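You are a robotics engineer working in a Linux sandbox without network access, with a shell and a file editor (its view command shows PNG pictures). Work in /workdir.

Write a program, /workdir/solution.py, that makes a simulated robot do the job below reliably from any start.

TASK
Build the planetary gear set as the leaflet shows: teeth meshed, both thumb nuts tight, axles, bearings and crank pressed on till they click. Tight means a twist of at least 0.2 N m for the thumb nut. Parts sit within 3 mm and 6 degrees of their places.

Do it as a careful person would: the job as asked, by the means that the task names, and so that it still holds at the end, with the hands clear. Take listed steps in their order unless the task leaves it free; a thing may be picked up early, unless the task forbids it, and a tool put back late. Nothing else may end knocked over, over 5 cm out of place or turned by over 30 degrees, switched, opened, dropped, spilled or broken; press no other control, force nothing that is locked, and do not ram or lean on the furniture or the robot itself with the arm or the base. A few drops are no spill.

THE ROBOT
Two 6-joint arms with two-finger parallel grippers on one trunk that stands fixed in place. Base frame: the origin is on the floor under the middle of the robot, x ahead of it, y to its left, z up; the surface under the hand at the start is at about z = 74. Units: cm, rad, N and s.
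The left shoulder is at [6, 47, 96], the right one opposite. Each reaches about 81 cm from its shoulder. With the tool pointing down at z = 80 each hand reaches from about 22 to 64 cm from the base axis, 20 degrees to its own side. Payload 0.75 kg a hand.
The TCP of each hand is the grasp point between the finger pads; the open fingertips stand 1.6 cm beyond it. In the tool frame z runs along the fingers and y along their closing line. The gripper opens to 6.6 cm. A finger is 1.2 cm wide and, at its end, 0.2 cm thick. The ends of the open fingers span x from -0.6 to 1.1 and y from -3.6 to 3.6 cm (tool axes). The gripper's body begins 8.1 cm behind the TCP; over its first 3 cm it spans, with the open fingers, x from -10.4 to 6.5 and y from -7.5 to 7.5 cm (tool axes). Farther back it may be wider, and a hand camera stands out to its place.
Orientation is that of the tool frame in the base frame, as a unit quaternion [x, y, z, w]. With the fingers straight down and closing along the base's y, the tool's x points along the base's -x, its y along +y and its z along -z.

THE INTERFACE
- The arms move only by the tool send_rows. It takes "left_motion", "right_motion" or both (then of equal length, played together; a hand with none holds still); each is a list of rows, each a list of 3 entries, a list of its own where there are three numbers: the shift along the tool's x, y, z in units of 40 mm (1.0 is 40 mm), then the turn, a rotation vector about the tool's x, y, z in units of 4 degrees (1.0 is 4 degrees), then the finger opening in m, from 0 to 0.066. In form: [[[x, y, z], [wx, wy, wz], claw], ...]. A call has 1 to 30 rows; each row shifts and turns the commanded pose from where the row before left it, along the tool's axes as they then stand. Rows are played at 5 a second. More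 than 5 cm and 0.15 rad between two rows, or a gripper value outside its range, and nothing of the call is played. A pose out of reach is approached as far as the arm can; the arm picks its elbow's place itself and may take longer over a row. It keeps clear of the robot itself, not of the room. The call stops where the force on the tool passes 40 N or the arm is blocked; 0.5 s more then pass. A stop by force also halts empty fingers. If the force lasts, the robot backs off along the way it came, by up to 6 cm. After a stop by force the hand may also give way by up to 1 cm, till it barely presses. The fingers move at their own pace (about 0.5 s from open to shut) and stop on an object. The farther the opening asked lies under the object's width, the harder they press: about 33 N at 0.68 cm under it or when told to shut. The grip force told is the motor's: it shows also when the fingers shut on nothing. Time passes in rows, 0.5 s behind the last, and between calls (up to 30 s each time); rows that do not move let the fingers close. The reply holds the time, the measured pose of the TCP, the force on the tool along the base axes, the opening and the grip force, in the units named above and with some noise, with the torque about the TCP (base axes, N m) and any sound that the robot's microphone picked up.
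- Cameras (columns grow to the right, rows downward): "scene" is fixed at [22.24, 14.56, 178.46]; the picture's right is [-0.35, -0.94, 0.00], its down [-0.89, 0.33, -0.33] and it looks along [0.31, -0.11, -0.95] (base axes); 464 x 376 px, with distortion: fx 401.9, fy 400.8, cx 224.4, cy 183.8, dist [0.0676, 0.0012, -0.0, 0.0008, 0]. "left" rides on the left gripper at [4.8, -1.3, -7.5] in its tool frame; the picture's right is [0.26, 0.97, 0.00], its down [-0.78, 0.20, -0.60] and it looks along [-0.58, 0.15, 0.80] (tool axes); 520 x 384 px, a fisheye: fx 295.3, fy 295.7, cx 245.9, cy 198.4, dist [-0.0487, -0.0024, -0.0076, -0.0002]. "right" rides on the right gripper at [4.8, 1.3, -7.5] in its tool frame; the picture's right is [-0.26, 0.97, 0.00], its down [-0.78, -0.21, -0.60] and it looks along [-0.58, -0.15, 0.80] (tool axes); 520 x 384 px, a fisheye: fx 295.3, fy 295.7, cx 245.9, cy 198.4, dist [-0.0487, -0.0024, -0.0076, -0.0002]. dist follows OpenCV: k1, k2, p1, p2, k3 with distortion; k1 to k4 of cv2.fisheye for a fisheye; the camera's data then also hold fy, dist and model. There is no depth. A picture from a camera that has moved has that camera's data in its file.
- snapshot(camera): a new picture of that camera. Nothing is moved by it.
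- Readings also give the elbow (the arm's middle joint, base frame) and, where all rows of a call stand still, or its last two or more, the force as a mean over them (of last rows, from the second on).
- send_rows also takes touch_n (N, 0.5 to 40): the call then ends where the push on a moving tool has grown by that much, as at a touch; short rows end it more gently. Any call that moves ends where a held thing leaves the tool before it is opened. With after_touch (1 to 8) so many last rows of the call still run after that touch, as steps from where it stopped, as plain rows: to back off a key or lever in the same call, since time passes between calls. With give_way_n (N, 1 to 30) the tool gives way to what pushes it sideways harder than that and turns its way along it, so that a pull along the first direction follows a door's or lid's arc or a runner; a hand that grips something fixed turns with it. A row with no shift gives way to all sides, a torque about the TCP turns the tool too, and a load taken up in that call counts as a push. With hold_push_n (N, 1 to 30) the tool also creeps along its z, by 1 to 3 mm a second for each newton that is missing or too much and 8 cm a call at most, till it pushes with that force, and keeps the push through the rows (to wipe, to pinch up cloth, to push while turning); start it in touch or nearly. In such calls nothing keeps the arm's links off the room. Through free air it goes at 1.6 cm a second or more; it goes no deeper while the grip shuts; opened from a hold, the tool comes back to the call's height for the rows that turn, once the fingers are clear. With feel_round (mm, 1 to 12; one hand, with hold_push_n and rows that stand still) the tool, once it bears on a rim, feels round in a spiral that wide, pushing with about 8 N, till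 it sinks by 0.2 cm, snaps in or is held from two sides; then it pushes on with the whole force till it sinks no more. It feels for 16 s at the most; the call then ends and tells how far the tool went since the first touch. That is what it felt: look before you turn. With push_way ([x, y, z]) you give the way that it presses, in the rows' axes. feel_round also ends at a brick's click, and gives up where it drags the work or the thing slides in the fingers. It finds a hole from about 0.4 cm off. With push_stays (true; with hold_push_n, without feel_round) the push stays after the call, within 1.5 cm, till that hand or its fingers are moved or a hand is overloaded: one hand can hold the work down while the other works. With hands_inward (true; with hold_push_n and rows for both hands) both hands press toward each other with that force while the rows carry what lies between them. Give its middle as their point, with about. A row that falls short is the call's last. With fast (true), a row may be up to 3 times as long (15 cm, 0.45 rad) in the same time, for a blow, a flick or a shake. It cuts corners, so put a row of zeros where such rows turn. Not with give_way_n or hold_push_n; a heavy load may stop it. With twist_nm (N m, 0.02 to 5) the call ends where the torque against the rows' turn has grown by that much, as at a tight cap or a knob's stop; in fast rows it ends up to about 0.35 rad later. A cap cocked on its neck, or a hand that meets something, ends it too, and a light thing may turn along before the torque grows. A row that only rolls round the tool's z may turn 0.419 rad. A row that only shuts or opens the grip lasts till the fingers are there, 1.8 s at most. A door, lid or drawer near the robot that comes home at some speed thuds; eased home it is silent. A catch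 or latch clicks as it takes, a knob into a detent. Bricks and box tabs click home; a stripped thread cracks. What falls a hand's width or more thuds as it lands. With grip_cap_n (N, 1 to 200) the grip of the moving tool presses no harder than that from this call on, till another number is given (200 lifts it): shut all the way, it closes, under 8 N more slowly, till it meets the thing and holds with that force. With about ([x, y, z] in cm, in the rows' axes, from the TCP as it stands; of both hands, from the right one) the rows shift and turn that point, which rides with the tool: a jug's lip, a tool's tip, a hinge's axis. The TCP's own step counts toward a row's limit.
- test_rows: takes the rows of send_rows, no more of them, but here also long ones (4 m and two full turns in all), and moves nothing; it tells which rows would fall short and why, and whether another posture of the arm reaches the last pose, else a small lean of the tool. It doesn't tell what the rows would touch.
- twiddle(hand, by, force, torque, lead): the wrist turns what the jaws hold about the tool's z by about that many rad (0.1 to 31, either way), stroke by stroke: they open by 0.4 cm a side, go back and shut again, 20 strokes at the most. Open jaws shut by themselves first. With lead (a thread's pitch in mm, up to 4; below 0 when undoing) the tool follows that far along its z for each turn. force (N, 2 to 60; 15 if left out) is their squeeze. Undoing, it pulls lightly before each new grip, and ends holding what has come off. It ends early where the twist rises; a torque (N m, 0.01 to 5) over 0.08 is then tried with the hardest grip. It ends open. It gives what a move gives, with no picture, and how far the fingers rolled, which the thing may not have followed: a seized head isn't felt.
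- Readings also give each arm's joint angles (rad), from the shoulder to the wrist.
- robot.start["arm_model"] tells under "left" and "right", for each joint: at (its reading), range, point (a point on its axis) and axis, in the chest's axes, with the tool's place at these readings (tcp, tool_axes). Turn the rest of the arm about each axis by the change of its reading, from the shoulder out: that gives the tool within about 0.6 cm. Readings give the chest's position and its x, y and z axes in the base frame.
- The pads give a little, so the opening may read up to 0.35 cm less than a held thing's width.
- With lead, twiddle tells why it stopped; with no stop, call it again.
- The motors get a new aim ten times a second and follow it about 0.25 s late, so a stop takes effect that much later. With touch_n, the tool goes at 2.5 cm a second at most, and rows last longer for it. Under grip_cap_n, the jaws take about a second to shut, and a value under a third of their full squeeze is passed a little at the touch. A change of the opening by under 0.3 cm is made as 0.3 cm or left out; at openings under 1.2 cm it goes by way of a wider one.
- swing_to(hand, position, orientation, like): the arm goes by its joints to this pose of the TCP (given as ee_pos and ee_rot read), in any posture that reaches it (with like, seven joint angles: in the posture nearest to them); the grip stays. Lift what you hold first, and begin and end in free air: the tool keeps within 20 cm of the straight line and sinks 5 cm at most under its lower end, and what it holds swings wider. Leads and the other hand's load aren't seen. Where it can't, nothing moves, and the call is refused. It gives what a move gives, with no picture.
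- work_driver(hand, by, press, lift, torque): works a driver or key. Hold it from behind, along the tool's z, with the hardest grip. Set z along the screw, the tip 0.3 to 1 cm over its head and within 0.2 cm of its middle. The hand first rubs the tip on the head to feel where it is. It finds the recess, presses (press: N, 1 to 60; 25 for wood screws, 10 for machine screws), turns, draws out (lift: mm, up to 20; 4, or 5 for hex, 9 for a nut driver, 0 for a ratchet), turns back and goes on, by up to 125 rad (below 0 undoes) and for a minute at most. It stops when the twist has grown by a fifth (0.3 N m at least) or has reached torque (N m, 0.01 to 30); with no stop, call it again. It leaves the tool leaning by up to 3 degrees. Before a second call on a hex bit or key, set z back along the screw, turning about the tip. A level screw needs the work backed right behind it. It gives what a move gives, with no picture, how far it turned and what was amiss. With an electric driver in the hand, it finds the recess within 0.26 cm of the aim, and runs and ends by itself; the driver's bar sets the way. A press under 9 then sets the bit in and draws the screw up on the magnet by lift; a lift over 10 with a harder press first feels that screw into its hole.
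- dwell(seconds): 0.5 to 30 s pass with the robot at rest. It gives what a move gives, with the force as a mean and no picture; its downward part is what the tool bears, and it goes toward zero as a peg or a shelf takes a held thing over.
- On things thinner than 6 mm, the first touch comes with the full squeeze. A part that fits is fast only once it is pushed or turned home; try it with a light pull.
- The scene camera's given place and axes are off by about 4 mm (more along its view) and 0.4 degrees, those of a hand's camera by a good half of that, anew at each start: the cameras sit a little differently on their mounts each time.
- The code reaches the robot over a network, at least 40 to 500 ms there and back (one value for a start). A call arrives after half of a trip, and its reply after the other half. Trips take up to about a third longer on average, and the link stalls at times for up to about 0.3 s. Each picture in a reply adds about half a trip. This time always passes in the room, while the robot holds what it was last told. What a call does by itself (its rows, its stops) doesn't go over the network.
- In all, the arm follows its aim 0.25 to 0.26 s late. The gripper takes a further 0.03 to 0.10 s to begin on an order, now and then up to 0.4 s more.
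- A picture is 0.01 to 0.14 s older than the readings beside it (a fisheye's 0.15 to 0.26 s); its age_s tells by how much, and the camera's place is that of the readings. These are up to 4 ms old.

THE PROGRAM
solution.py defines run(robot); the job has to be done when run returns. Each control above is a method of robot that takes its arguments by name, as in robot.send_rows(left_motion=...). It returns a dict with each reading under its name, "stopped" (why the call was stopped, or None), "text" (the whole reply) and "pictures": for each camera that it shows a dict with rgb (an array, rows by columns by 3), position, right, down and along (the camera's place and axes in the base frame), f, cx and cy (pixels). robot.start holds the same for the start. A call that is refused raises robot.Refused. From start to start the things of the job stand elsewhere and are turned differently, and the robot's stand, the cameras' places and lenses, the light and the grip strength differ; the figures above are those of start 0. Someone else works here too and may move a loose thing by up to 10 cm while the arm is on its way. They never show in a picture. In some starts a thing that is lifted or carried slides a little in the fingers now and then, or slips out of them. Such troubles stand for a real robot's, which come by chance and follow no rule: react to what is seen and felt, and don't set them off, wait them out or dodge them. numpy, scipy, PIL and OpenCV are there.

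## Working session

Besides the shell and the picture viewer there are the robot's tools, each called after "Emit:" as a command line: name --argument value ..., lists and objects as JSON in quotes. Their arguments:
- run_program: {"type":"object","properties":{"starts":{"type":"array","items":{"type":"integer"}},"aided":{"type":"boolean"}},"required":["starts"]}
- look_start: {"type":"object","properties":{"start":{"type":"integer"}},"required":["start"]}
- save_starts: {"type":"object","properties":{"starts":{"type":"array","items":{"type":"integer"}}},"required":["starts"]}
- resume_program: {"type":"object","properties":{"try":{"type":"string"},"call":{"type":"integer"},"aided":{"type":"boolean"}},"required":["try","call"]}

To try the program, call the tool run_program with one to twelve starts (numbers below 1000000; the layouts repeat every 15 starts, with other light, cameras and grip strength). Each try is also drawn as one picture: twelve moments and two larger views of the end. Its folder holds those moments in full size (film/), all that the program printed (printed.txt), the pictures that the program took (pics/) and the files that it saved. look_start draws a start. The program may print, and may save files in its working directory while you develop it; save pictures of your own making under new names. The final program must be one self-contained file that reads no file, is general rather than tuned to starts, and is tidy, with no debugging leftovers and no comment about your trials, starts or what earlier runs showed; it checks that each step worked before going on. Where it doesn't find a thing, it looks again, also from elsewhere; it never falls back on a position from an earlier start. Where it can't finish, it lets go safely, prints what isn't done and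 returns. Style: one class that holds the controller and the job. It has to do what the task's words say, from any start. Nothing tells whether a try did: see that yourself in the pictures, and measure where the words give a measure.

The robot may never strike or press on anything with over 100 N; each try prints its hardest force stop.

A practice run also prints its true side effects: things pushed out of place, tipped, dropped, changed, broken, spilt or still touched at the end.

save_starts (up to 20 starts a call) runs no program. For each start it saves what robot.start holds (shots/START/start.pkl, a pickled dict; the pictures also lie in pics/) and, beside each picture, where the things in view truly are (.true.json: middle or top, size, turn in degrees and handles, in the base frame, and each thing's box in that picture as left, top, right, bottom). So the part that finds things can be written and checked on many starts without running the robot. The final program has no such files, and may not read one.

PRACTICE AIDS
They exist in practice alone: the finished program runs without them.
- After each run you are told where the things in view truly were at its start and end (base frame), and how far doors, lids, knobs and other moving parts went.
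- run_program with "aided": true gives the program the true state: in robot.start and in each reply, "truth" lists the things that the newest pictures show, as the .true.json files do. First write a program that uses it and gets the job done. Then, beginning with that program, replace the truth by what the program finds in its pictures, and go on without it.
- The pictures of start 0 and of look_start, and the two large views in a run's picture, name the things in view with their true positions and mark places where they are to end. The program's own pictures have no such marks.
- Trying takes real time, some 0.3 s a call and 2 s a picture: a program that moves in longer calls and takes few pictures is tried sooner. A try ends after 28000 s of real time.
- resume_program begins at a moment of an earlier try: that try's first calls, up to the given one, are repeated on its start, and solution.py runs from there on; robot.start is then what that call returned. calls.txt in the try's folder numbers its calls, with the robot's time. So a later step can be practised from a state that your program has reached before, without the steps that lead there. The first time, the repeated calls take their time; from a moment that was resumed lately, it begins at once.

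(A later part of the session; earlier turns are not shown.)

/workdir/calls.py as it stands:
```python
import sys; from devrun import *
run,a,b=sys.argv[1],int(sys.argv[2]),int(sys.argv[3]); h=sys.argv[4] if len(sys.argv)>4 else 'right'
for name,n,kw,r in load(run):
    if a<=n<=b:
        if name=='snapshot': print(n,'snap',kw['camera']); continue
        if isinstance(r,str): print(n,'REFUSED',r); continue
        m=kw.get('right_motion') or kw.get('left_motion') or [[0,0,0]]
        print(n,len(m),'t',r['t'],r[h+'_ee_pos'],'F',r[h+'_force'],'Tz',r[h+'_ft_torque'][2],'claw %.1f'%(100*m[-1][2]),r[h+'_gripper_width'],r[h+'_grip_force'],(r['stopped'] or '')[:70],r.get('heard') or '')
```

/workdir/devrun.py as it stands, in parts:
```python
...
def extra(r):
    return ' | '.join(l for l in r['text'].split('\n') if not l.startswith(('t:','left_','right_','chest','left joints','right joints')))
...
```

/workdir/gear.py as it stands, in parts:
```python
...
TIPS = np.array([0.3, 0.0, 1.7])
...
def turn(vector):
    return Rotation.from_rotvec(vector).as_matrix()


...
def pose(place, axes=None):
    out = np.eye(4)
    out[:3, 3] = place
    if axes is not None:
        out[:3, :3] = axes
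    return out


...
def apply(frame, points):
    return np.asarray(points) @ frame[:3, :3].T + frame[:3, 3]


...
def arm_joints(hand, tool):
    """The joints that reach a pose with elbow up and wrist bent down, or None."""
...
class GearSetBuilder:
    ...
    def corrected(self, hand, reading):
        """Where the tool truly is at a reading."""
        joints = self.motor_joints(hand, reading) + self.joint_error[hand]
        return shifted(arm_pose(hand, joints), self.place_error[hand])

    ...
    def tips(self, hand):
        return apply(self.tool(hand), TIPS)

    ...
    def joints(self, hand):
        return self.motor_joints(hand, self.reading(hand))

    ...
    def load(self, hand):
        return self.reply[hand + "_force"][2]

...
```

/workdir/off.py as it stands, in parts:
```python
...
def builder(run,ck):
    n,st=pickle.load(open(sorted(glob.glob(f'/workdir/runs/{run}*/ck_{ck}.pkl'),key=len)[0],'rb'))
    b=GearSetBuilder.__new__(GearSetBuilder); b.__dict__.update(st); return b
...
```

```bash
cd /workdir && cat src/c_vision.py
```

```text
# ---------------------------------------------------------------- seeing

# How much a pixel looks like each colour, from the logarithms of its green and blue shares
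# and of its brightness, all counted from the wood of the table.
COLOURS = {
    "steel": lambda g, b, light: 1.6 * np.clip(b, -0.1, 0.5),
    "grey": lambda g, b, light: np.clip(1.2 * b - light, -0.3, 0.9),
    "dark": lambda g, b, light: -light,
    "white": lambda g, b, light: 2.0 * (light + (2 * b - g) / 3),
    "yellow": lambda g, b, light: 1.5 * np.clip(g - b - 1.5 * np.abs(g), -0.25, 0.6),
    "orange": lambda g, b, light: 0.7 * np.clip(-b - 2 * np.abs(g + 0.43), -0.7, 0.9),
    "red": lambda g, b, light: np.clip(-g - 0.1, 0, 0.9),
    "blue": lambda g, b, light: np.clip(b - 0.3, 0, 1.0),
    "green": lambda g, b, light: np.clip(g - 0.05, 0, 0.8),
    "purple": lambda g, b, light: 1.5 * np.clip(np.minimum(b + 0.1, b - 2 * g), 0, 0.6),
}
# The least strength at which a pixel counts as a vivid colour, or else as a neutral one.
VIVID = {"yellow": 0.3, "orange": 0.2, "red": 0.25, "blue": 0.45, "green": 0.3, "purple": 0.42}
NEUTRAL = {"steel": 0.25, "grey": 0.45, "dark": 0.6, "white": 0.4}


def camera_pose(picture):
    axes = np.array([picture["right"], picture["down"], picture["along"]], float).T
    return pose(picture["position"], Rotation.from_matrix(axes).as_matrix())


def project(view, points):
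    """The pixels of points that are given in the camera's frame."""
    x, y, z = np.moveaxis(points, -1, 0)
    k = view["dist"]
    if view["model"] == "fisheye":
        off = np.hypot(x, y) + 1e-12
        angle = np.minimum(np.arctan2(off, z), 1.3)
        a2 = angle ** 2
        scale = angle * (1 + a2 * (k[0] + a2 * (k[1] + a2 * (k[2] + a2 * k[3])))) / off
        x, y = x * scale, y * scale
    else:
        x, y = x / z, y / z
        r2 = x * x + y * y
        scale = 1 + r2 * (k[0] + r2 * (k[1] + r2 * k[4]))
        x, y = (x * scale + 2 * k[2] * x * y + k[3] * (r2 + 2 * x * x),
                y * scale + k[2] * (r2 + 2 * y * y) + 2 * k[3] * x * y)
    return np.stack([view["f"] * x + view["cx"], view["fy"] * y + view["cy"]], axis=-1)


def pixels_of(view, points):
    return project(view, apply(inverse(view["eye"]), points))


def on_level(view, pixels, height):
    """Where the rays through pixels meet the level of that height."""
    lens = np.array([[view["f"], 0, view["cx"]], [0, view["fy"], view["cy"]], [0, 0, 1]])
    undistort = cv2.fisheye.undistortPoints if view["model"] == "fisheye" else cv2.undistortPoints
    flat = undistort(np.asarray(pixels, float).reshape(-1, 1, 2), lens, np.asarray(view["dist"], float))[:, 0]
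    rays = np.c_[flat, np.ones(len(flat))] @ view["eye"][:3, :3].T
    origin = view["eye"][:3, 3]
    return origin + rays * ((height - origin[2]) / np.minimum(rays[:, 2], -1e-3))[:, None]


def sample(image, pixels, outside=None):
    grid = pixels.reshape(len(pixels), -1, 2).astype(np.float32)
    border = cv2.BORDER_REPLICATE if outside is None else cv2.BORDER_CONSTANT
    values = cv2.remap(image, grid, None, cv2.INTER_LINEAR, borderMode=border, borderValue=outside or 0)
    return values.reshape(pixels.shape[:-1] + image.shape[2:])


def make_view(picture, eye):
    """A picture made ready for measuring, taken from the pose eye."""
    view = {key: picture[key] for key in ("f", "fy", "cx", "cy", "dist", "model")}
    smooth = cv2.GaussianBlur(np.asarray(picture["rgb"], np.float32), (0, 0), 0.7)
    rows, columns = np.indices(smooth.shape[:2])
    blind = np.hypot(columns - view["cx"], rows - view["cy"]) > 0.94 * view["f"]
    view.update(eye=eye, rgb=smooth, wood=np.zeros(3), maps={}, blind=blind.astype(np.uint8) * 255)
    return view


def wood_colour(view):
    """The logarithm of the table's colour in a view, or None where too little of it shows."""
    grid = np.stack(np.meshgrid(np.arange(42.0, 74), np.arange(-55.0, 55), [TABLE]), axis=-1).reshape(-1, 3)
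    pixels = pixels_of(view, grid)
    colours = sample(view["rgb"], pixels)[sample(view["blind"], pixels, 255) == 0]
    colours = colours[(colours[:, 0] > 1.25 * colours[:, 2]) & (colours[:, 0] > 70) & (colours[:, 0] < 250)]
    return np.log(np.median(colours, axis=0) + 12) if len(colours) > 60 else None


def shares(view):
    if "shares" not in view["maps"]:
        red, green, blue = np.moveaxis((np.log(view["rgb"] + 12) - view["wood"]).astype(np.float32), -1, 0)
        view["maps"]["shares"] = green - red, blue - red, (red + green + blue) / 3
    return view["maps"]["shares"]


def colour_map(view, colour):
    if colour not in view["maps"]:
        view["maps"][colour] = COLOURS[colour](*shares(view))
    return view["maps"][colour]


def fill(mask, outlines, value=255):
    cv2.fillPoly(mask, [np.round(np.clip(line, -3000, 3000) * 16).astype(np.int32) for line in outlines],
                 float(value), shift=4)


def slices(view, form, frame):
    """Level cuts through a shape, close enough to cover it in a view: their heights and outlines in pixels."""
    seen, spacing = inverse(view["eye"]) @ frame, 1.5 if lean_of(frame) < 20 else 0.7
    for lines, bottom, top in form["solids"]:
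        low, high = ([project(view, apply(seen, np.c_[line, np.full(len(line), z)])) for line in lines]
                     for z in (bottom, top))
        for share in np.linspace(0, 1, int(min(np.abs(high[0] - low[0]).max() / spacing, 120)) + 2):
            yield frame[2, 3] + bottom + share * (top - bottom), [a + share * (b - a) for a, b in zip(low, high)]


def paint(view, form, frame, mask=None):
    """Marks the pixels that a shape covers."""
    mask = np.zeros_like(view["blind"]) if mask is None else mask
    for _, outlines in slices(view, form, frame):
        fill(mask, outlines)
    return mask


def skyline(view, forms):
    """For each pixel, the height at which its ray first meets one of the (shape, frame) pairs."""
    heights = np.zeros(view["blind"].shape, np.float32)
    for height, outlines in sorted((cut for form in forms for cut in slices(view, *form)), key=lambda cut: cut[0]):
        fill(heights, outlines, height)
    return heights


def paint_fingers(view, mount, opening):
    """Marks the pixels that the fingers of a camera's own hand cover."""
    mask = np.zeros_like(view["blind"])
    for side in (1, -1):
        sections = finger_sections(opening, side)
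        pixels = project(view, apply(inverse(mount), np.linspace(sections, np.roll(sections, 1, axis=1), 4)))
        for k in range(len(sections) - 1):
            fill(mask, [cv2.convexHull(pixels[:, k:k + 2].reshape(-1, 2).astype(np.float32))[:, 0]])
    return mask


def edge_pixels(view, seen, points, tangents):
    """The pixels of edge points, and the directions there from the edges' left to their right."""
    pixels = project(view, apply(seen, points))
    along = project(view, apply(seen, points + 0.01 * tangents)) - pixels
    along /= np.linalg.norm(along, axis=1, keepdims=True) + 1e-12
    return pixels, np.c_[-along[:, 1], along[:, 0]]


def outline(view, part, frame):
    """The points, tangents and colours of the edges that a part shows to a view."""
    seen = inverse(view["eye"]) @ frame
    eye = inverse(seen)[:3, 3]
    pieces = []

    def level(line, heights):
        along = np.roll(line, -1, axis=0) - np.roll(line, 1, axis=0)
        along /= np.linalg.norm(along, axis=1, keepdims=True)
        return np.c_[line, np.broadcast_to(heights, len(line))], np.c_[along, np.zeros(len(line))]

    for lines, bottom, top in part["solids"] if part["colour"] else ():
        for line in lines:
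            for height, shown, sense in ((top, eye[2] > top, 1), (bottom, eye[2] < bottom, -1)):
                points, along = level(line, height)
                facing = ((eye - points) * np.cross(along, UP)).sum(axis=1)
                rim = (facing > 0) != shown
                pieces.append((points[rim], along[rim] * (sense if shown else -sense)))
            heights = np.arange(bottom + 0.12, top - 0.05, 0.16)
            for k in np.flatnonzero((facing > 0) != (np.roll(facing, 1) > 0)) if len(line) <= 60 else ():
                corner = line[k] if abs(facing[k]) < abs(facing[k - 1]) else line[k - 1]
                pieces.append((np.c_[np.tile(corner, (len(heights), 1)), heights],
                               np.tile(-UP if facing[k] > 0 else UP, (len(heights), 1))))
    edges = [(np.zeros((0, 3)), np.zeros((0, 3)), np.zeros(0, object))]
    if pieces:
        points, tangents = (np.vstack(column) for column in zip(*pieces))
        pixels, normals = edge_pixels(view, seen, points, tangents)
        covered = paint(view, part, frame)
        keep = (sample(covered, pixels + 2.2 * normals) < 60) & (sample(covered, pixels - 1.2 * normals) > 190)
        edges.append((points[keep], tangents[keep], np.full(keep.sum(), part["colour"], object)))
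    for line, height, colour in part["marks"]:
        if eye[2] > height:
            edges.append((*level(line, height), np.full(len(line), colour, object)))
    return tuple(np.concatenate(column) for column in zip(*edges))


def contrast(view, colours, inner, outer):
    out = np.zeros(inner.shape[:-1], np.float32)
    for colour in set(colours):
        mine = colours == colour
        if colour == "any":
            ratio = (sample(view["rgb"], inner[mine]) + 12) / (sample(view["rgb"], outer[mine]) + 12)
            out[mine] = 0.5 * np.minimum(np.linalg.norm(np.log(ratio), axis=-1), 0.45)
        else:
            out[mine] = sample(colour_map(view, colour), inner[mine]) - sample(colour_map(view, colour), outer[mine])
    return out


def find_edges(view, colours, pixels, normals, reach):
    """How far along each normal the best edge lies, and whether there is one."""
    steps = np.arange(-reach, reach + 0.01, 0.5)
    line = pixels[:, None] + steps[:, None] * normals[:, None]
    drop = contrast(view, colours, line - normals[:, None], line + normals[:, None])
    best = np.argmax(np.minimum(drop, 0.25 + 0.3 * drop) * (1 - 0.3 * (steps / reach) ** 2), axis=1)
    across = steps[best, None] + np.arange(-2.5, 2.51, 0.5)
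    profile = sample(view["rgb"], pixels[:, None] + across[..., None] * normals[:, None])
    change = profile[:, :1] - profile[:, -1:]
    inside = ((profile - profile[:, -1:]) * change).sum(axis=2) / ((change ** 2).sum(axis=2) + 1e-6)
    offsets = steps[best] + 0.5 * np.clip(inside[:, 1:-1], 0, 1).sum(axis=1) - 2.25
    return offsets, drop[np.arange(len(best)), best] > 0.09


def best_shift(view, colours, pixels, normals, reach):
    """The shift in the picture that lays an outline best onto edges."""
    steps = np.linspace(-reach, reach, 2 * int(reach / 1.5) + 1)
    shifts = np.stack(np.meshgrid(steps, steps), axis=-1).reshape(-1, 2)
    grid = pixels[:, None] + shifts
    drop = contrast(view, colours, grid - 1.5 * normals[:, None], grid + 1.5 * normals[:, None])
    score = np.clip(drop, -0.1, 0.4).sum(axis=0) * (1 - 0.15 * (shifts ** 2).sum(axis=1) / reach ** 2)
    return shifts[np.argmax(score)]


def fit_edges(view, edges_at, guess, doubt, search=0, blind=None):
    """Moves a frame until its edges lie on those of the picture.

    doubt is the covariance of the guess along and about the base's axes, search how many pixels it
    may be off. The edges of one colour may all seem a little wider or narrower than they are.
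    Gives the frame, the share of the edge points in sight that were found, their number, and the
    doubt that is left.
    """
    blind = view["blind"] if blind is None else view["blind"] | blind
    blind = cv2.dilate(blind, np.ones((5, 5), np.uint8))
    to_eye, frame = inverse(view["eye"]), guess
    for stage, reach in enumerate(([search] if search else []) + [5, 3, 2, 2]):
        points, tangents, colours = edges_at(frame)
        pixels, normals = edge_pixels(view, to_eye @ frame, points, tangents) if len(points) else (points, points)
        shown = sample(blind, pixels, 255) == 0 if len(points) else np.zeros(0, bool)
        if shown.sum() < 8:
            return guess, 0.0, 0, doubt
        points, colours, pixels, normals = points[shown], colours[shown], pixels[shown], normals[shown]
        if search and stage == 0:
            goals, found = pixels + best_shift(view, colours, pixels, normals, search), np.ones(len(points), bool)
        else:
            offsets, found = find_edges(view, colours, pixels, normals, reach)
            goals = pixels + offsets[:, None] * normals
        trust = found / (0.25 ** 2 * max(1.0, found.sum() / 20))
        groups = (colours[:, None] == np.array(sorted(set(colours)), object)).astype(float)
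        widths = np.zeros(groups.shape[1])
        prior = block_diag(np.linalg.inv(doubt), np.eye(len(widths)) / 0.4 ** 2)
        for _ in range(4):
            world = apply(frame, points)
            pixels = project(view, apply(to_eye, world))
            miss = ((goals - pixels) * normals).sum(axis=1) - groups @ widths
            slope = np.stack([((project(view, apply(to_eye, world + 1e-3 * axis)) - pixels) * normals).sum(axis=1)
                              for axis in np.eye(3)], axis=1) / 1e-3
            slope = np.c_[slope, np.cross(world - frame[:3, 3], slope), groups]
            weight = trust / (1 + (miss / (0.35 * reach if reach > 2 else 0.7)) ** 2) ** 2
            left = np.linalg.inv(slope.T @ (slope * weight[:, None]) + prior)
            step = left @ (slope.T @ (weight * miss) + prior @ np.r_[difference(guess, frame), -widths])
            frame, widths = moved(frame, step[:6]), widths + step[6:]
    good = found & (np.abs(miss) < 0.9)
    return frame, good.mean(), int(good.sum()), left[:6, :6]


def part_doubt(frame, slack, rise, lean, spin):
    """The covariance of a part that may be off sideways and in height, lean, and be turned about its own axis."""
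    along = np.outer(frame[:3, 2], frame[:3, 2])
    return block_diag(np.diag(np.square([slack, slack, rise])), lean ** 2 * (np.eye(3) - along) + spin ** 2 * along)


def fit_part(view, form, guess, doubt, search=0, blind=None):
    return fit_edges(view, lambda frame: outline(view, form, frame), guess, doubt, search, blind)


def joint_outline(view, forms, cover, origin):
    """The edges that several (shape, frame) pairs show past all that may cover them, in the frame origin."""
    heights, edges = skyline(view, forms + cover), []
    for form, frame in forms:
        points, tangents, colours = outline(view, form, frame)
        if len(points):
            pixels, normals = edge_pixels(view, inverse(view["eye"]) @ frame, points, tangents)
            before = np.maximum(*(sample(heights, pixels + off * normals) for off in (2.2, 4.0)))
            shown = before < apply(frame, points)[:, 2] + 0.2
            local = inverse(origin) @ frame
            edges.append((apply(local, points[shown]), tangents[shown] @ local[:3, :3].T, colours[shown]))
    return tuple(np.concatenate(column) for column in zip(*edges))


def peg_turn(view, crank):
    """How far the peg is turned from the x of a crank's frame, and how clearly its dark side shows there."""
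    eye = apply(inverse(crank), view["eye"][:3, 3])
    turns, scores = np.radians(np.arange(0, 360, 0.5)), []
    for angle in turns:
        foot = rot_z(angle) @ PEG
        facing = np.arctan2(eye[1] - foot[1], eye[0] - foot[0])
        side = [foot + 0.27 * heading(facing + off) + z * UP for off in np.linspace(-1, 1, 5) for z in (0.1, 0.2, 0.3)]
        disc = [foot + 0.44 * heading(facing + off) for off in np.linspace(-1.9, 1.9, 15)]
        light = sample(shares(view)[2], pixels_of(view, apply(crank, [side, disc]))).mean(axis=1)
        scores.append(light[1] - light[0])
    return turns[np.argmax(scores)], max(scores)


def vivid(view):
    return np.any([colour_map(view, colour) > least for colour, least in VIVID.items()], axis=0)


def blobs(view, colour):
    """The patches of a colour, each cut off at half its own strength, as lists of pixels."""
    strength, barred = colour_map(view, colour), view["blind"] > 0
    if colour in NEUTRAL:
        barred |= vivid(view)
    if colour == "white":
        strength = strength - cv2.medianBlur(np.clip(strength * 100, 0, 255).astype(np.uint8), 61) / 100
    lit = (strength > {**VIVID, **NEUTRAL}[colour]) & ~barred
    count, labels, boxes, _ = cv2.connectedComponentsWithStats(lit.astype(np.uint8))
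    for label, (left, top, width, height, area) in enumerate(boxes):
        if label and area >= 6:
            box = np.s_[top:top + height, left:left + width]
            inside = np.where(labels[box] == label, strength[box], 0)
            strong = inside > 0.5 * np.percentile(inside[inside > 0], 85)
            count, pieces = cv2.connectedComponents(strong.astype(np.uint8))
            for piece in np.flatnonzero(np.bincount(pieces[strong]) >= 6):
                yield np.argwhere(pieces == piece)[:, ::-1] + [left, top]


def match(view, form, frame, pixels):
    """Shifts a shape onto a blob; gives its frame and the share of their pixels that both have."""
    level = frame[2, 3] + form["height"] / 2
    for last in (False, False, True):
        covered = paint(view, form, frame) & ~view["blind"]
        if not covered.any():
            return frame, 0.0
        if not last:
            seen, drawn = on_level(view, [pixels.mean(axis=0), cv2.findNonZero(covered).mean(axis=(0, 1))], level)
            frame = shifted(frame, seen - drawn)
    both = np.count_nonzero(covered[pixels[:, 1], pixels[:, 0]])
    return frame, both / (len(pixels) + np.count_nonzero(covered) - both)


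def sightings(view, kind, height=TABLE):
    """The (frame, likeness) pairs of all that looks like an upright part with its foot at a height."""
    form, found = SHAPES[kind], []
    for pixels in blobs(view, form["colour"]):
        spots = on_level(view, pixels[::len(pixels) // 400 + 1], height + form["height"] / 2)[:, :2]
        spread, axes = np.linalg.eigh(np.cov(spots.T))
        x, y = spots.mean(axis=0)
        size = np.sqrt(max(spread[1], 0)) / max(form["radius"], form["height"] / 3)
        if BENCH[0, 0] < x < BENCH[1, 0] and BENCH[0, 1] < y < BENCH[1, 1] and 0.15 < size < 2.0:
            yaw = wrap(np.arctan2(axes[1, 1], axes[0, 1]) + np.pi / 2, np.pi) - np.pi / 2
            found.append(match(view, form, upright(x, y, height, yaw), pixels))
    return sorted(found, key=lambda pair: -pair[1])


def standing_out(view, colour):
    """Marks the pixels that may belong to a part of a colour; a neutral one counts from the ground round it."""
    key = "lit", colour
    if key not in view["maps"]:
        if colour in VIVID:
            lit = colour_map(view, colour) > 0.5 * (VIVID[colour] + COLOURS[colour](0.0, 0.0, 0.0))
        else:
            levels = np.clip(128 + 50 * colour_map(view, colour or "white"), 0, 255).astype(np.uint8)
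            compare = cv2.subtract if colour else cv2.absdiff
            lit = (compare(levels, cv2.medianBlur(levels, 81)) > 8) & ~vivid(view)
        view["maps"][key] = cv2.dilate(lit.astype(np.uint8), np.ones((7, 7), np.uint8))
    return view["maps"][key]


def likely_frames(views, form_at, axes, feet):
    """Of a shape turned by the axes, with its foot at any of many places: the best (score, frame) of each patch."""
    form = form_at(pose(feet[0], axes))
    corners = np.vstack([np.c_[lines[0], np.full(len(lines[0]), z)]
                         for lines, bottom, top in form["solids"] for z in (bottom + 0.1, top - 0.1)])
    core = corners[np.linspace(0, len(corners) - 2, 9).astype(int)] * [0.8, 0.8, 1]
    misses, hits = np.zeros((2, len(feet)))
    for view in views:
        pixels = pixels_of(view, feet + (core @ axes.T)[:, None])
        shown, lit = sample(view["masked"], pixels, 255) == 0, sample(standing_out(view, form["colour"]), pixels) > 0
        misses, hits = misses + (shown & ~lit).sum(axis=0), hits + (shown & lit).sum(axis=0)
    feet = feet[(hits >= 12) & (misses <= 0.15 * hits)]
    patches = np.floor(feet[:, :2] / 4) @ [1000, 1]
    for patch in np.unique(patches):
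        mine, scores = feet[patches == patch], []
        for view in views:
            frame = pose(mine.mean(axis=0), axes)
            points, tangents, colours = outline(view, form_at(frame), frame)
            if len(points):
                normals = edge_pixels(view, inverse(view["eye"]) @ frame, points, tangents)[1][:, None]
                pixels = pixels_of(view, mine + (points @ axes.T)[:, None])
                drop = np.clip(contrast(view, colours, pixels - 2 * normals, pixels + 2 * normals) / 0.2, -0.3, 1)
                scores.append(np.where(sample(view["masked"], pixels, 255) == 0, drop, 0.3))
        if scores:
            scores = np.vstack(scores).mean(axis=0)
            yield scores.max(), pose(mine[np.argmax(scores)], axes)


def fit_views(views, form, frame, doubt):
    """Fits a shape to several views at once; gives the share of its edges that they show there, and its frame."""
    play = np.diag(np.square([0.06] * 3 + [0.004] * 3))
    for view in views:
        frame, _, _, doubt = fit_part(view, form, frame, doubt + play, 0, view["masked"])
    fits = [fit_part(view, form, frame, play, 0, view["masked"]) for view in views]
    found = sorted(share * count / (count + 8) for _, share, count, _ in fits)
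    return 0.6 * found[-2] + 0.4 * np.mean(found), frame


def rack_frame(view, sun):
    """The rack's frame, from the sun gear in it and the turn at which steel shows in all its other places, or None."""
    steel = [[[x, y, z + share * SHAPES[kind]["height"]] for share in (0.35, 0.55, 0.75, 0.95)]
             for kind in ("axle", "bearing") for x, y, z in RACK[kind]]
    frames = [upright(*sun[:2, 3], TABLE, yaw) @ pose(-np.array(RACK["sun"][0]) * [1, 1, 0])
              for yaw in np.radians(np.arange(360))]
    strength = cv2.morphologyEx(colour_map(view, "steel"), cv2.MORPH_TOPHAT, np.ones((31, 31), np.uint8))
    strength = cv2.GaussianBlur(strength * (cv2.dilate(view["blind"], np.ones((13, 13), np.uint8)) == 0), (0, 0), 2)
    scores = sample(strength, pixels_of(view, np.array([apply(frame, steel) for frame in frames])), 0.0)
    scores = np.clip(scores, 0, 0.4).mean(axis=2)
    best = np.argmax(np.sqrt(scores).sum(axis=1))
    return frames[best] if np.count_nonzero(scores[best] > 0.12) >= 5 else None


def table_front(view):
    """How clearly the scene shows the table's front edge, and at which x."""
    xs = np.arange(BENCH[0, 0] - 2, BENCH[0, 0] + 12, 0.25)
    grid = np.stack(np.meshgrid(xs, np.arange(-35.0, 30), [TABLE], indexing="ij"), axis=-1)[:, :, 0]
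    colours = np.log(sample(view["rgb"], pixels_of(view, grid)) + 12)
    steps = np.percentile(np.linalg.norm(colours[4:] - colours[:-4], axis=-1), 40, axis=1)
    return steps.max(), xs[2 + np.argmax(steps)]
```

```bash
cd /workdir && cat job.py devrun.py ed.py res.sh brief.sh off.py
```

```text
"""Dev driver: whole job with checkpoints; FROM=(run,ck) resumes."""
import sys; sys.path.insert(0,'/workdir')
from gear import *
from devrun import *
import traceback,time
def drive(robot,FROM=None,upto=99):
    if FROM is None: b=GearSetBuilder(Proxy(robot)); first=-2
    else: b=restore(GearSetBuilder,robot,*FROM); first={'setup':-1,'site':0}.get(FROM[1]); first=int(FROM[1])+1 if first is None else first
    if FROM: mend(b)
    tracer(b); t0=time.time(); k=first
    try:
        for k in range(first,min(len(STEPS),upto)):
            say('=====',k,STEPS[k][0] if k>=0 else '',b.robot.n,round(time.time()-t0))
            if k==-2:
                b.set_up(); checkpoint(b,'setup'); say('front',b.front,b.scene_error)
                for p in b.parts: say(p.kind,p.frame[:2,3],round(np.degrees(yaw_of(p.frame))))
            elif k==-1: b.bring_plate_near(); checkpoint(b,'site')
            else: b.do_step(*STEPS[k]); checkpoint(b,str(k))
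        b.park(); print('DONE',b.robot.n,round(time.time()-t0)); say('DONE')
    except Exception as e:
        say(traceback.format_exc()); say('FAILED',k,repr(e)); print('FAILED',k,repr(e),b.robot.n,round(time.time()-t0))
        for c in ('scene',b.working or 'right'): b.robot.snapshot(camera=c)
"""Logging proxy, checkpoints."""
import pickle, time, numpy as np, glob, copy, os
np.set_printoptions(precision=2,suppress=True,linewidth=200)
class Proxy:
    def __init__(s,robot,n0=0):
        s.r=robot; s.start=robot.start; s.Refused=robot.Refused; s.n=n0; s.f=open('log.pkl','wb'); pickle.dump(('start',0,{},robot.start),s.f); s.last=robot.start
    def __getattr__(s,name):
        def call(**kw):
            try: r=getattr(s.r,name)(**kw)
            except s.r.Refused as e:
                pickle.dump((name,s.n,kw,str(e)),s.f); raise
            s.n+=1; s.last=r; pickle.dump((name,s.n,kw,r),s.f); s.f.flush(); return r
        return call
def load(run):
    out=[]; f=open(sorted(glob.glob(f'/workdir/runs/{run}*/log.pkl'),key=len)[0],'rb')
    while True:
        try: out.append(pickle.load(f))
        except EOFError: return out
def state(b): return {k:v for k,v in b.__dict__.items() if k!='robot' and not callable(v)}
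def checkpoint(b,name):
    pickle.dump((b.robot.n,state(b)),open(f'ck_{name}.pkl','wb')); say('CHECKPOINT',name,b.robot.n)
def restore(cls,robot,run,name):
    n,st=pickle.load(open(sorted(glob.glob(f'/workdir/runs/{run}*/ck_{name}.pkl'),key=len)[0],'rb'))
    b=cls.__new__(cls); b.__dict__.update(st); b.robot=Proxy(robot,n); return b
def say(*a):
    with open('say.txt','a') as f: print(*a,file=f)
def extra(r):
    return ' | '.join(l for l in r['text'].split('\n') if not l.startswith(('t:','left_','right_','chest','left joints','right joints')))
def truth(b,name=None):
    r=b.robot.snapshot(camera='scene'); return [t for t in r['truth'] if name is None or t['name']==name]
def tr(T,name): return [t for t in T if t['name']==name]
def show(b,h,tag,ref=None):
    r=b.reply; t=b.tips(h); say(tag,'tips',t if ref is None else t-ref,'aim-meas',(b.aim[h]-b.reading(h))[:3,3],'F',np.array(r[h+'_force']),'T',r[h+'_ft_torque'],'w',r[h+'_gripper_width'],r[h+'_grip_force'],r['stopped'] or '',extra(r)[:300])

def tracer(b):
    b.trace=lambda *a: say('   ',*[np.round(x,1) if isinstance(x,(np.ndarray,list)) else round(x,2) if isinstance(x,float) else x for x in a],extra(b.reply)[:150] if a[0]!='spot' else '')
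KIND={'gear set base':'plate','planet gear':'planet','ring gear':'ring','sun gear':'sun','bridge bar':'bridge','spacer sleeve':'sleeve','shaft collar':'collar','planet axle':'axle','ball bearing':'bearing','thumb nut':'nut'}
def mend(b):
    import gear
    ortho=lambda f: gear.pose(f[:3,3],gear.Rotation.from_matrix(f[:3,:3]).as_matrix())
    b.clicked=False
    for p in b.parts: p.seated=getattr(p,"seated",p.built)
    for p in b.parts:
        for k,v in vars(gear.new_part('',None)).items():
            if not hasattr(p,k): setattr(p,k,v)
    F=b.plate.frame; b.plate.frame=ortho(F)
    for p in b.parts:
        if p.built: p.frame=b.plate.frame@ortho(np.linalg.inv(F)@p.frame)
def sub(f,a,b,n=1):
    f='/workdir/src/'+{'a':'a_head','b':'b_shapes','c':'c_vision','d':'d_control','e':'e_hand','f':'f_site','g':'g_job','h':'h_top'}[f]+'.py'
    s=open(f).read(); assert s.count(a)>=1,(f,a); assert n!=1 or s.count(a)==1,('many',a); open(f,'w').write(s.replace(a,b))
def fn(f,name,new):
    """replace a whole def (function or method) by new text"""
    import re
    f='/workdir/src/'+{'a':'a_head','b':'b_shapes','c':'c_vision','d':'d_control','e':'e_hand','f':'f_site','g':'g_job','h':'h_top'}[f]+'.py'
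    s=open(f).read(); m=re.search(r'^( *)def '+name+r'\(',s,re.M); ind=m.group(1); L=s[m.start():].split('\n'); k=1
    while k<len(L) and (not L[k].strip() or L[k].startswith(ind+' ')): k+=1
    while not L[k-1].strip(): k-=1
    open(f,'w').write(s[:m.start()]+new.strip('\n')+'\n'+'\n'.join(L[k:]))
#!/bin/bash
# res.sh RUN CK [upto]: write solution.py that resumes; prints the call number
cd /workdir; python3 build.py
cat > solution.py <<F
import sys; sys.path.insert(0,'/workdir')
from job import drive
def run(robot): drive(robot,$( [ -n "$1" ] && echo "('$1','$2')" || echo None ),${3:-99})
F
[ -n "$1" ] && grep "CHECKPOINT $2 " runs/$1*/say.txt; python3 -c "import job"
#!/bin/bash
grep -v '^    rub\|^    spot\|^    stock\|^CHECK\|^    slide \|^    press \|^    joints\|File\|^ *[~^]' /workdir/runs/$1*/say.txt | cut -c1-${2:-150}
"""Offline helpers: views of a run, overlays."""
import sys; sys.path.insert(0,'/workdir')
import gear; from gear import *
from devrun import *
from mont import mont
import pickle,glob
class Dummy:
    def __init__(s,start): s.start=start; s.Refused=Exception
def builder(run,ck):
    n,st=pickle.load(open(sorted(glob.glob(f'/workdir/runs/{run}*/ck_{ck}.pkl'),key=len)[0],'rb'))
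    b=GearSetBuilder.__new__(GearSetBuilder); b.__dict__.update(st); return b
def views_of(run,b):
    out=[]; last=None
    for name,n,kw,r in load(run):
        if name!='snapshot':
            if isinstance(r,dict) and 'left_ee_pos' in r: last=r
            continue
        cam=kw['camera']; p=r['pictures'][cam]
        def mk(cam=cam,p=p,last=last,n=n):
            b.reply=last
            if cam=='scene': v=make_view(p,camera_pose(p))
            else:
                reading=camera_pose(p)@inverse(b.given_mount[cam]); tool=b.corrected(cam,reading)
                v=make_view(p,tool@b.mount[cam]); v.update(reading=reading,tool=tool,rim=v['blind'])
                v['blind']=v['rim']|paint_fingers(v,b.mount[cam],last[cam+'_gripper_width'])
            w=b.wood.get(cam); v['wood']=wood_colour(v) if w is None else w; v['raw']=p['rgb']; v['cam']=cam; v['n']=n
            return v
        out.append(mk)
    return out
def overlay(v,items,size=None,k=5,at=None,dots=True):
    """items: list of (part, frame)"""
    c=pixels_of(v,apply(items[0][1],[0,0,items[0][0]['height']/2]) if at is None else at)
    if size is None:
        m=paint(v,*items[0]); ys,xs=np.nonzero(m); size=int(max(np.ptp(xs),np.ptp(ys))/2+10) if len(xs) else 40
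    k=min(k,200/size)
    A=np.array([[-k,0,k*(c[0]+size)],[0,-k,k*(c[1]+size)]]) if v['cam']!='scene' else np.array([[k,0,k*(size-c[0])],[0,k,k*(size-c[1])]])
    im=cv2.warpAffine(np.ascontiguousarray(v['raw'][...,::-1]),A,(int(2*size*k),)*2,flags=cv2.INTER_CUBIC)
    for part,f in items if dots else ():
        P,T,C=outline(v,part,f)
        for u in pixels_of(v,apply(f,P))@A[:,:2].T+A[:,2]:
            if np.all(np.abs(u)<5000): cv2.circle(im,(int(u[0]*16),int(u[1]*16)),14,(255,0,255) if part['colour'] in('green','yellow') else (0,255,0),-1,cv2.LINE_AA,4)
    return im
def refine(views,guesses,make,p0,spread=(1,1,1e-3,1e-4,1e-4,.3),steps=None):
    """shared shape parameters by least squares on edge offsets"""
    p=np.array(p0,float); fr=[fit_part(v,make(p),g,spread,search=20)[0] for v,g in zip(views,guesses)]
    for it in range(6):
        JJ=np.eye(len(p))*1.0; Jr=np.zeros(len(p)); rs=[]
        for i,v in enumerate(views):
            part=make(p); fr[i],share,n,_=fit_part(v,part,fr[i],spread)
            P,T,C=outline(v,part,fr[i]); pix,nr=edge_pixels(v,inverse(v['eye'])@fr[i],P,T)
            ok=sample(cv2.dilate(v['blind'],np.ones((5,5),np.uint8)),pix,255)==0; P,C,pix,nr=P[ok],C[ok],pix[ok],nr[ok]
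            off,found=find_edges(v,C,pix,nr,3); cols=[]
            for j in range(len(p)):
                q=p.copy(); q[j]+=0.02; P2,T2,C2=outline(v,make(q),fr[i]); pix2=pixels_of(v,apply(fr[i],P2))
                d=np.linalg.norm(P[:,None]-P2[None],axis=2); m=d.argmin(1); cols.append(((pix2[m]-pix)*nr).sum(1)/0.02*(d.min(1)<0.035))
            J=np.array(cols).T; W=apply(fr[i],P)
            N=np.stack([((pixels_of(v,W+1e-3*a)-pix)*nr).sum(1)/1e-3 for a in np.eye(3)[:2]],1)
            w=np.sqrt(found/(1+(off/0.8)**2)**2); J,N,r=J*w[:,None],N*w[:,None],off*w
            Pn=np.eye(len(r))-N@np.linalg.pinv(N); JJ+=J.T@Pn@J; Jr+=J.T@Pn@r; rs.append(np.median(np.abs(off[found])))
        p+=np.clip(np.linalg.solve(JJ,Jr),-.15,.15)
    return p,fr,np.array(rs)
def draw_plate(v,b,k=2):
    edges,blind,info=b.debug
    im=cv2.resize(np.ascontiguousarray(v['raw'][...,::-1]),None,fx=k,fy=k,interpolation=cv2.INTER_CUBIC)
    bl=cv2.dilate(v['blind']|blind,np.ones((5,5),np.uint8)); pix=pixels_of(v,apply(b.plate.frame,edges[0]))
    for u,ok in zip(pix,sample(bl,pix,255)==0):
        if ok: cv2.circle(im,tuple(int(x) for x in (u*k+(k-1)/2)*16),16,(0,255,0),-1,cv2.LINE_AA,4)
    return cv2.rotate(im,cv2.ROTATE_180)
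```

```bash
cd /workdir && awk '/===== 19/{f=1} f' runs/042_start78/say.txt | cut -c1-200 | head -50; python3 calls.py 042_start78 1290 1312 | cut -c1-220
```

```text
===== 19 knob 1274 2211
    spot plate 0.73 196 [ 0.1  0.6 -1. ] [ 0.  -0.3  0.3] [0.2 0.1 0.3] 
    peg -37.0 0.5941829 
    spot plate 0.57 153 [-1.2  0.   0.3] [ 0.4  0.1 -0.5] [0.2 0.2 0.4] 
    peg 1.5 0.22607115 
    fetch knob 7.07 
    spot knob 0.98 84 [-0.  -4.9 -0.2] [-0.1  0.   0. ] 
    spot knob 0.99 82 [ 0.3  0.4 -0.4] [ 0. -0.  0.] 
    gripped knob [ 0.3 -0.1  0.4] 1.43 12.0 
    spot plate 0.72 144 [ 1.4 -0.4 -1.7] [ 0.4 -0.1  0.4] [0.2 0.2 0.4] 
    held knob 0.96 48 [ 0.1 -0.   0.3] [-0.3 -0.2  0. ] 0.98 50 [-0.  -0.1  0.9] [-0.4  0.3  0. ] 0.98 50 [-0.2 -0.2  1.5] [-0.4  0.8  0. ] 
    rub [ 0.8  0.7 13.1] [ 3.6 -5.   0.2] [-1.1 -0.5  1.7] 
    rub [0.1 0.9 5.2] [ 3.2 -4.4 -0.1] [-1.2 -1.   0.4] 
    rub [ 0.1 -0.2  2.7] [ 3.1 -4.3  0.2] [-0.6 -0.1  1.2] 
    rub [ 1.7 -0.8  2.1] [ 3.3 -4.6 -0.3] [ 0.6 -0.2  1.2] 
    rub [-0.3 -1.   1.7] [ 2.8 -4.2  0.3] [ 0.1 -1.2  4.8] 
    rub [ 0.4 -0.7  1.7] [ 3.  -4.2 -0.2] [-0.6 -0.3  5. ] 
    rub [-0.3 -1.1  1.5] [ 2.8 -4.2 -0.3] [-0.3 -1.5  7.5] 
    rub [ 1.1 -0.5  2. ] [ 3.1 -4.5 -0. ] [1.8 0.  5.5] 
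    rub [-0.5 -1.   1.8] [ 2.6 -4.2 -0.2] [ 1.  -0.8  7.1] 
    rub [ 0.5 -0.3  1.9] [ 2.8 -4.3  0.5] [ 0.3 -2.6  5.7] 
    rub [-0.4 -0.7  1.8] [ 2.8 -4.2 -0.4] [-0.1 -2.9  6.9] 
    rub [0.8 0.1 2. ] [ 2.8 -4.5  0.3] [-0.3 -2.6  6.5] 
    rub [-0.5 -0.5  1.6] [ 2.7 -4.2 -0.4] [ 2.5 -0.5  6.9] 
    rub [-1.9 -0.   1.9] [ 2.4 -3.9  0.2] [ 0.3 -1.7  5.6] 
    rub [0.2 0.1 1.9] [ 2.8 -4.3 -0.1] [ 0.7 -1.7  8.9] 
    rub [ 0.2 -0.2  1.8] [ 2.8 -4.3  0.3] [ 0.1 -1.6  8.4] 
    rub [ 0.8 -0.1  1.9] [ 3.  -4.5  0.1] [ 0.6 -2.5  8.2] 
    rub [1.5 0.  1.8] [ 3.  -4.6 -0.4] [-0.5 -2.8  9.2] 
    rub [-0.4 -0.1  1.9] [ 2.7 -4.2  0.1] [ 1.4 -1.3  7.8] 
    rub [-1.1  0.1  1.9] [ 2.5 -4.1  0. ] [ 2.4 -1.9  8.2] 
    rub [-0.6  0.5  1.9] [ 2.7 -4.1  0.3] [ 1.4 -0.7  7.2] 
    rub [-0.5 -0.1  1.8] [ 3.  -4.1 -0.1] [-1.5 -2.1  5.1] 
    entered knob False 
    spot plate 0.68 144 [ 0.   0.  -0.5] [-0.  -0.1 -0.2] [0.2 0.1 0.4] 
    held knob 0.94 48 [-0. -0.  0.] [-0.1  0.2  0. ] 0.98 50 [-0.3 -0.1  0.7] [-0.1  0.6  0. ] 0.96 50 [-0.5 -0.2  1.2] [-0.2  0.9  0. ] 
    rub [2.2 1.  7.3] [-0.1 -0.4  0.3] [-2.  -0.7  0.8] 
    rub [-1.5 -0.7  2.7] [-0.8  0.6  0.1] [-3.7 -2.8  0.8] 
    rub [ 0.7 -0.5  1. ] [-0.5  0.2 -0.1] [-2.9 -1.5  0.5] 
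    rub [ 1.9 -0.3  0.2] [-0.3 -0.  -0.3] [-3.2 -2.2  1.9] 
    rub [ 0.2 -0.1  0.3] [-0.9  0.4  0.4] [-1.6 -2.3  1.9] 
    rub [-0.3  0.   0.2] [-0.8  0.6 -0.1] [-2.2 -2.6  3.6] 
    rub [ 2.3 -0.1  0.2] [-0.5  0.1  0.3] [-0.9 -1.2  3.9] 
    rub [ 0.5 -0.6  0.3] [-0.9  0.4 -0.5] [ 0.  -0.2  4.9] 
    rub [-0.6 -0.6  0.2] [-1.1  0.7 -0.1] [-0.3 -0.4  3.8] 
    rub [ 0.7 -0.5  0.2] [-1.1  0.5 -0.1] [-1.4 -1.4  3. ] 
    rub [ 1.6 -0.3  0.2] [-0.8  0.3  0. ] [-1.3 -1.9  6.2] 
    rub [-0.8 -0.5  0.3] [-1.4  0.9  0.3] [ 0.5 -1.1  4.2] 
    rub [-0.1 -0.2  0.3] [-1.2  0.7 -0.5] [2.5 0.  6.1] 
    rub [-0.8 -0.5  0.3] [-1.5  0.8  0.2] [ 2.1 -0.5  5.1] 
1290 1 t 1891.6 [63.96, -48.6, 84.42] F [7.7, 0.8, -1.8] Tz 0.0 claw 6.6 6.58 0.1  
1291 snap right
1292 4 t 1893.1 [65.29, -49.24, 79.53] F [-6.3, 0.9, 0.6] Tz -0.01 claw 3.3 3.28 0.0  
1293 1 t 1893.9 [65.32, -49.25, 79.54] F [-6.5, -0.4, 1.8] Tz -0.02 claw 3.3 3.28 0.0  
1294 snap right
1295 4 t 1895.5 [65.43, -49.45, 78.39] F [-2.1, -0.1, 1.1] Tz 0.02 claw 3.3 3.28 0.0  
1296 4 t 1896.9 [65.14, -49.39, 77.89] F [-5.3, 0.1, 0.6] Tz 0.0 claw 3.3 3.28 0.2  
1297 4 t 1898.3 [65.29, -49.33, 77.64] F [-4.8, 0.2, 0.9] Tz 0.02 claw 3.3 3.28 0.0  
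1298 4 t 1899.7 [65.17, -49.36, 77.44] F [0.5, 0.6, 0.0] Tz -0.01 claw 3.3 3.28 0.0  
1299 1 t 1900.6 [65.17, -49.36, 77.43] F [1.1, 0.1, 1.8] Tz -0.04 claw 0.0 1.43 32.9  
1300 7 t 1902.8 [65.03, -49.51, 79.42] F [3.7, 0.2, -2.7] Tz 0.01 claw 0.0 1.43 32.6  
1301 5 t 1904.5 [64.85, -49.87, 87.79] F [0.0, 0.3, -2.8] Tz 0.01 claw 0.0 1.43 33.1  
1302 1 t 1905.3 [64.86, -49.9, 88.79] F [0.5, 0.7, -2.0] Tz 0.01 claw 0.0 1.43 33.2  
1303 22 t 1910.2 [45.21, -21.29, 89.16] F [0.2, -0.5, -0.5] Tz -0.05 claw 0.0 1.43 32.8  
1304 1 t 1911.0 [45.21, -21.29, 89.16] F [0.2, 0.6, -0.1] Tz -0.01 claw 0.0 1.43 32.8  
1305 snap right
1306 4 t 1912.6 [46.2, -19.29, 88.57] F [-1.1, -0.5, 1.7] Tz 0.0 claw 0.0 1.43 33.3  
1307 4 t 1914.0 [46.17, -19.29, 87.78] F [-1.2, -1.0, 0.4] Tz 0.0 claw 0.0 1.43 32.9  
1308 4 t 1915.5 [46.24, -19.37, 87.53] F [-0.6, -0.1, 1.2] Tz 0.0 claw 0.0 1.43 33.0  
1309 4 t 1916.9 [46.39, -19.34, 87.47] F [0.6, -0.2, 1.2] Tz 0.02 claw 0.0 1.43 33.7  
1310 4 t 1918.3 [46.26, -19.45, 87.44] F [0.1, -1.2, 4.8] Tz -0.03 claw 0.0 1.43 33.0  
1311 4 t 1919.7 [46.3, -19.39, 87.44] F [-0.6, -0.3, 5.0] Tz -0.03 claw 0.0 1.43 33.4  
1312 4 t 1921.1 [46.27, -19.45, 87.42] F [-0.3, -1.5, 7.5] Tz 0.0 claw 0.0 1.43 32.9  
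```

```bash
cd /workdir && cat > t12.py <<'E'
from off import *
L=load('042_start78')
b=builder('042_start78','18')
for name,n,kw,r in L:
    if name=='send_rows' and 1299<=n<=1307:
        b.reply=r
        print(n,len(kw['right_motion']),'joints',np.round(b.joints('right'),3),r['right_joint angles'],'tips',b.tips('right'),extra(r)[:200])
        if n in(1302,1303): print(np.round([row[0]+row[1] for row in kw['right_motion']],2))
print(b.plate.frame[:3,3], b.sag, b.lead)
E
python3 t12.py
```

```text
1299 1 joints [-0.03  0.94  1.05 -0.03  0.96  0.12] [-0.031, 0.937, 0.0, 1.044, -0.03, 0.96, 0.117] tips [ 65.08 -49.53  75.65] 
1300 7 joints [-0.03  0.9   1.04 -0.03  1.    0.12] [-0.033, 0.902, 0.0, 1.042, -0.031, 1.0, 0.12] tips [ 64.93 -49.67  77.64] 
1301 5 joints [-0.04  0.81  0.94 -0.04  1.22  0.12] [-0.037, 0.806, 0.0, 0.934, -0.04, 1.222, 0.117] tips [ 64.71 -50.03  86.01] 
1302 1 joints [-0.04  0.8   0.92 -0.04  1.25  0.12] [-0.037, 0.799, 0.0, 0.913, -0.04, 1.25, 0.117] tips [ 64.72 -50.06  87.01] 
[[-0.05 -0.01 -0.24  0.01 -0.    0.03]]
1303 22 joints [ 0.58  0.34  1.7   0.01  0.87 -0.07] [0.578, 0.344, 0.0, 1.7, 0.009, 0.874, -0.07] tips [ 45.13 -21.48  87.36] 
[[ 0.11  0.1   0.08 -0.04  0.08 -0.13]
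 [ 0.12  0.13 -0.02 -0.09 -0.   -0.18]
 [ 0.18  0.19 -0.03 -0.1  -0.01 -0.31]
 [ 0.23  0.24 -0.04 -0.1  -0.02 -0.42]
 [ 0.26  0.3  -0.05 -0.13 -0.02 -0.51]
 [ 0.28  0.36 -0.05 -0.14 -0.02 -0.58]
 [ 0.29  0.41 -0.05 -0.16 -0.03 -0.64]
 [ 0.29  0.45 -0.05 -0.17 -0.03 -0.69]
 [ 0.28  0.49 -0.05 -0.18 -0.03 -0.72]
 [ 0.26  0.52 -0.05 -0.19 -0.03 -0.74]
 [ 0.23  0.54 -0.05 -0.19 -0.03 -0.75]
 [ 0.2   0.55 -0.04 -0.19 -0.03 -0.75]
 [ 0.16  0.55 -0.03 -0.18 -0.03 -0.73]
 [ 0.12  0.54 -0.03 -0.18 -0.03 -0.71]
 [ 0.09  0.51 -0.02 -0.17 -0.03 -0.67]
 [ 0.06  0.48 -0.01 -0.15 -0.03 -0.62]
 [ 0.03  0.43 -0.01 -0.14 -0.03 -0.55]
 [ 0.01  0.38 -0.01 -0.12 -0.02 -0.48]
 [ 0.    0.31  0.02 -0.1   0.01 -0.39]
 [-0.04  0.23  0.06 -0.07  0.02 -0.3 ]
 [-0.02  0.15  0.04 -0.05  0.02 -0.19]
 [-0.    0.05  0.01 -0.02  0.01 -0.06]]
1304 1 joints [ 0.58  0.34  1.7   0.01  0.87 -0.07] [0.578, 0.344, 0.0, 1.7, 0.009, 0.874, -0.07] tips [ 45.13 -21.48  87.36] 
1306 4 joints [ 0.6   0.37  1.7   0.02  0.76 -0.06] [0.599, 0.367, 0.0, 1.7, 0.017, 0.764, -0.058] tips [ 46.25 -19.4   86.77] 
1307 4 joints [ 0.6   0.38  1.7   0.02  0.76 -0.05] [0.599, 0.384, 0.0, 1.7, 0.017, 0.757, -0.054] tips [ 46.2  -19.41  85.98] 
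[ 45.14 -18.03  73.9 ] {'left': array([ 0.01, -0.  , -0.01, -0.02,  0.01,  0.02]), 'right': array([ 0.01, -0.01,  0.01, -0.01,  0.01,  0.05])} {'left': array([-0.  , -0.01,  0.01, -0.  ,  0.  , -0.  ]), 'right': array([-0.  , -0.01,  0.01,  0.  , -0.  ,  0.  ])}
```

```bash
cd /workdir && cat > t12.py <<'E'
from off import *
np.set_printoptions(precision=3,suppress=True)
L=load('042_start78')
b=builder('042_start78','18')
aim=b.aim['right']
for name,n,kw,r in L:
    if name=='send_rows' and 1274<n<=1307:
        b.reply=r
        for row in kw['right_motion']:
            aim=aim@pose(np.array(row[0])*4,turn(np.radians(np.array(row[1])*4)))
        print(n,len(kw['right_motion']),'aim-meas joints',1000*(arm_joints('right',aim)-b.joints('right')),'aim tips',apply(b.corrected('right',aim),TIPS),'tips',b.tips('right'),r['stopped'])
crank=[p for p in b.parts if p.kind=='crank'][0]
print(crank.frame[:3,3],b.plate.frame[:3,3])
E
python3 t12.py
```

```text
1275 1 aim-meas joints [  5.803 -22.533  -4.193  -6.433  13.072  56.764] aim tips [ 43.882 -18.716  88.089] tips [ 43.946 -18.869  86.903] None
1276 3 aim-meas joints [  7.815 -16.539   8.6    -5.425  11.383  55.116] aim tips [ 40.835 -21.013  87.754] tips [ 41.307 -20.974  87.263] None
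1277 2 aim-meas joints [ 8.281  3.248 20.911 -5.56   1.565 59.079] aim tips [ 40.512 -21.25   84.47 ] tips [ 41.332 -20.976  85.15 ] None
1278 1 aim-meas joints [ 8.42   3.084 17.792 -5.549  4.849 59.194] aim tips [ 40.512 -21.25   84.47 ] tips [ 41.302 -21.006  85.06 ] None
1280 1 aim-meas joints [  8.754 -18.826  -5.005  -3.805  12.802  59.066] aim tips [ 40.913 -20.958  87.682] tips [ 41.059 -21.253  86.722] None
1281 26 aim-meas joints [ 6.674 -4.194 14.03  -9.199  3.781 52.774] aim tips [ 48.193 -21.524  86.898] tips [ 48.685 -21.385  87.087] None
1282 2 aim-meas joints [  6.391   1.48   24.787 -11.737  -0.334  53.482] aim tips [ 47.805 -22.037  84.472] tips [ 48.555 -21.665  85.227] None
1283 1 aim-meas joints [  6.788  -0.437  27.488 -12.358  -3.884  54.13 ] aim tips [ 47.805 -22.037  84.472] tips [ 48.55  -21.676  85.208] None
1285 1 aim-meas joints [  6.413 -24.859  -1.598  -9.562  12.104  54.985] aim tips [ 48.228 -21.79   87.762] tips [ 48.294 -21.886  86.488] None
1286 1 aim-meas joints [  6.346 -25.794  -1.461  -9.622  12.901  55.101] aim tips [ 48.217 -21.799  88.274] tips [ 48.303 -21.876  86.958] None
1287 30 aim-meas joints [ -5.33  -65.436 109.115 -35.091 -42.711  58.918] aim tips [ 62.291 -46.288  87.109] tips [ 63.789 -45.255  86.81 ] None
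1288 7 aim-meas joints [ -8.956 -76.014 129.696 -34.664 -56.096  49.816] aim tips [ 63.823 -48.787  87.115] tips [ 65.391 -47.6    86.781] None
1289 3 aim-meas joints [ -9.686 -99.243 128.415 -46.182 -50.049  51.628] aim tips [ 62.173 -50.051  84.322] tips [ 63.892 -48.72   82.625] None
1290 1 aim-meas joints [ -9.496 -98.732 127.804 -46.229 -49.946  51.837] aim tips [ 62.173 -50.051  84.322] tips [ 63.882 -48.73   82.635] None
1292 4 aim-meas joints [-11.495 -62.568 118.297 -50.549 -58.463  59.063] aim tips [ 63.629 -50.852  77.916] tips [ 65.232 -49.39   77.747] None
1293 1 aim-meas joints [-12.133 -63.7   120.88  -47.721 -60.04   55.099] aim tips [ 63.629 -50.852  77.916] tips [ 65.262 -49.403  77.757] None
1295 4 aim-meas joints [-13.176 -69.347 130.238 -40.462 -58.255  55.105] aim tips [ 63.502 -50.979  76.826] tips [ 65.365 -49.618  76.607] None
1296 4 aim-meas joints [ -8.481 -70.866 134.036 -41.813 -58.899  60.719] aim tips [ 63.119 -50.669  76.316] tips [ 65.044 -49.555  76.108] None
1297 4 aim-meas joints [ -8.728 -69.511 129.381 -43.04  -55.006  58.748] aim tips [ 63.332 -50.643  76.123] tips [ 65.212 -49.495  75.858] None
1298 4 aim-meas joints [-12.673 -70.942 129.292 -43.29  -48.085  56.894] aim tips [ 63.071 -50.902  75.989] tips [ 65.082 -49.523  75.658] None
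1299 1 aim-meas joints [-13.393 -71.187 129.396 -40.678 -48.063  54.883] aim tips [ 63.071 -50.902  75.989] tips [ 65.081 -49.527  75.648] None
1300 7 aim-meas joints [ -10.76  -100.224  122.4    -41.678  -39.852   53.127] aim tips [ 63.47  -50.964  79.771] tips [ 64.931 -49.674  77.637] None
1301 5 aim-meas joints [ -10.278 -110.817  127.773  -34.74   -48.908   47.179] aim tips [ 63.258 -51.242  88.403] tips [ 64.71  -50.033  86.006] None
1302 1 aim-meas joints [  -9.743 -111.271  128.804  -35.236  -49.456   48.931] aim tips [ 63.249 -51.255  89.38 ] tips [ 64.719 -50.061  87.006] None
1303 22 aim-meas joints [ 17.385  -9.319  10.38  -25.388   2.095  67.607] aim tips [ 44.634 -21.329  87.458] tips [ 45.131 -21.482  87.357] None
1304 1 aim-meas joints [ 17.385  -9.319  10.38  -25.388   2.095  67.607] aim tips [ 44.634 -21.329  87.458] tips [ 45.131 -21.482  87.357] None
1306 4 aim-meas joints [ 20.32    5.973   8.56  -36.011   6.097  86.12 ] aim tips [ 45.58  -19.296  86.164] tips [ 46.249 -19.397  86.773] None
1307 4 aim-meas joints [ 13.967   3.683   9.828 -33.901   5.835  80.659] aim tips [ 45.671 -19.55   85.452] tips [ 46.202 -19.41   85.982] None
[ 45.154 -18.044  81.401] [ 45.144 -18.027  73.901]
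```

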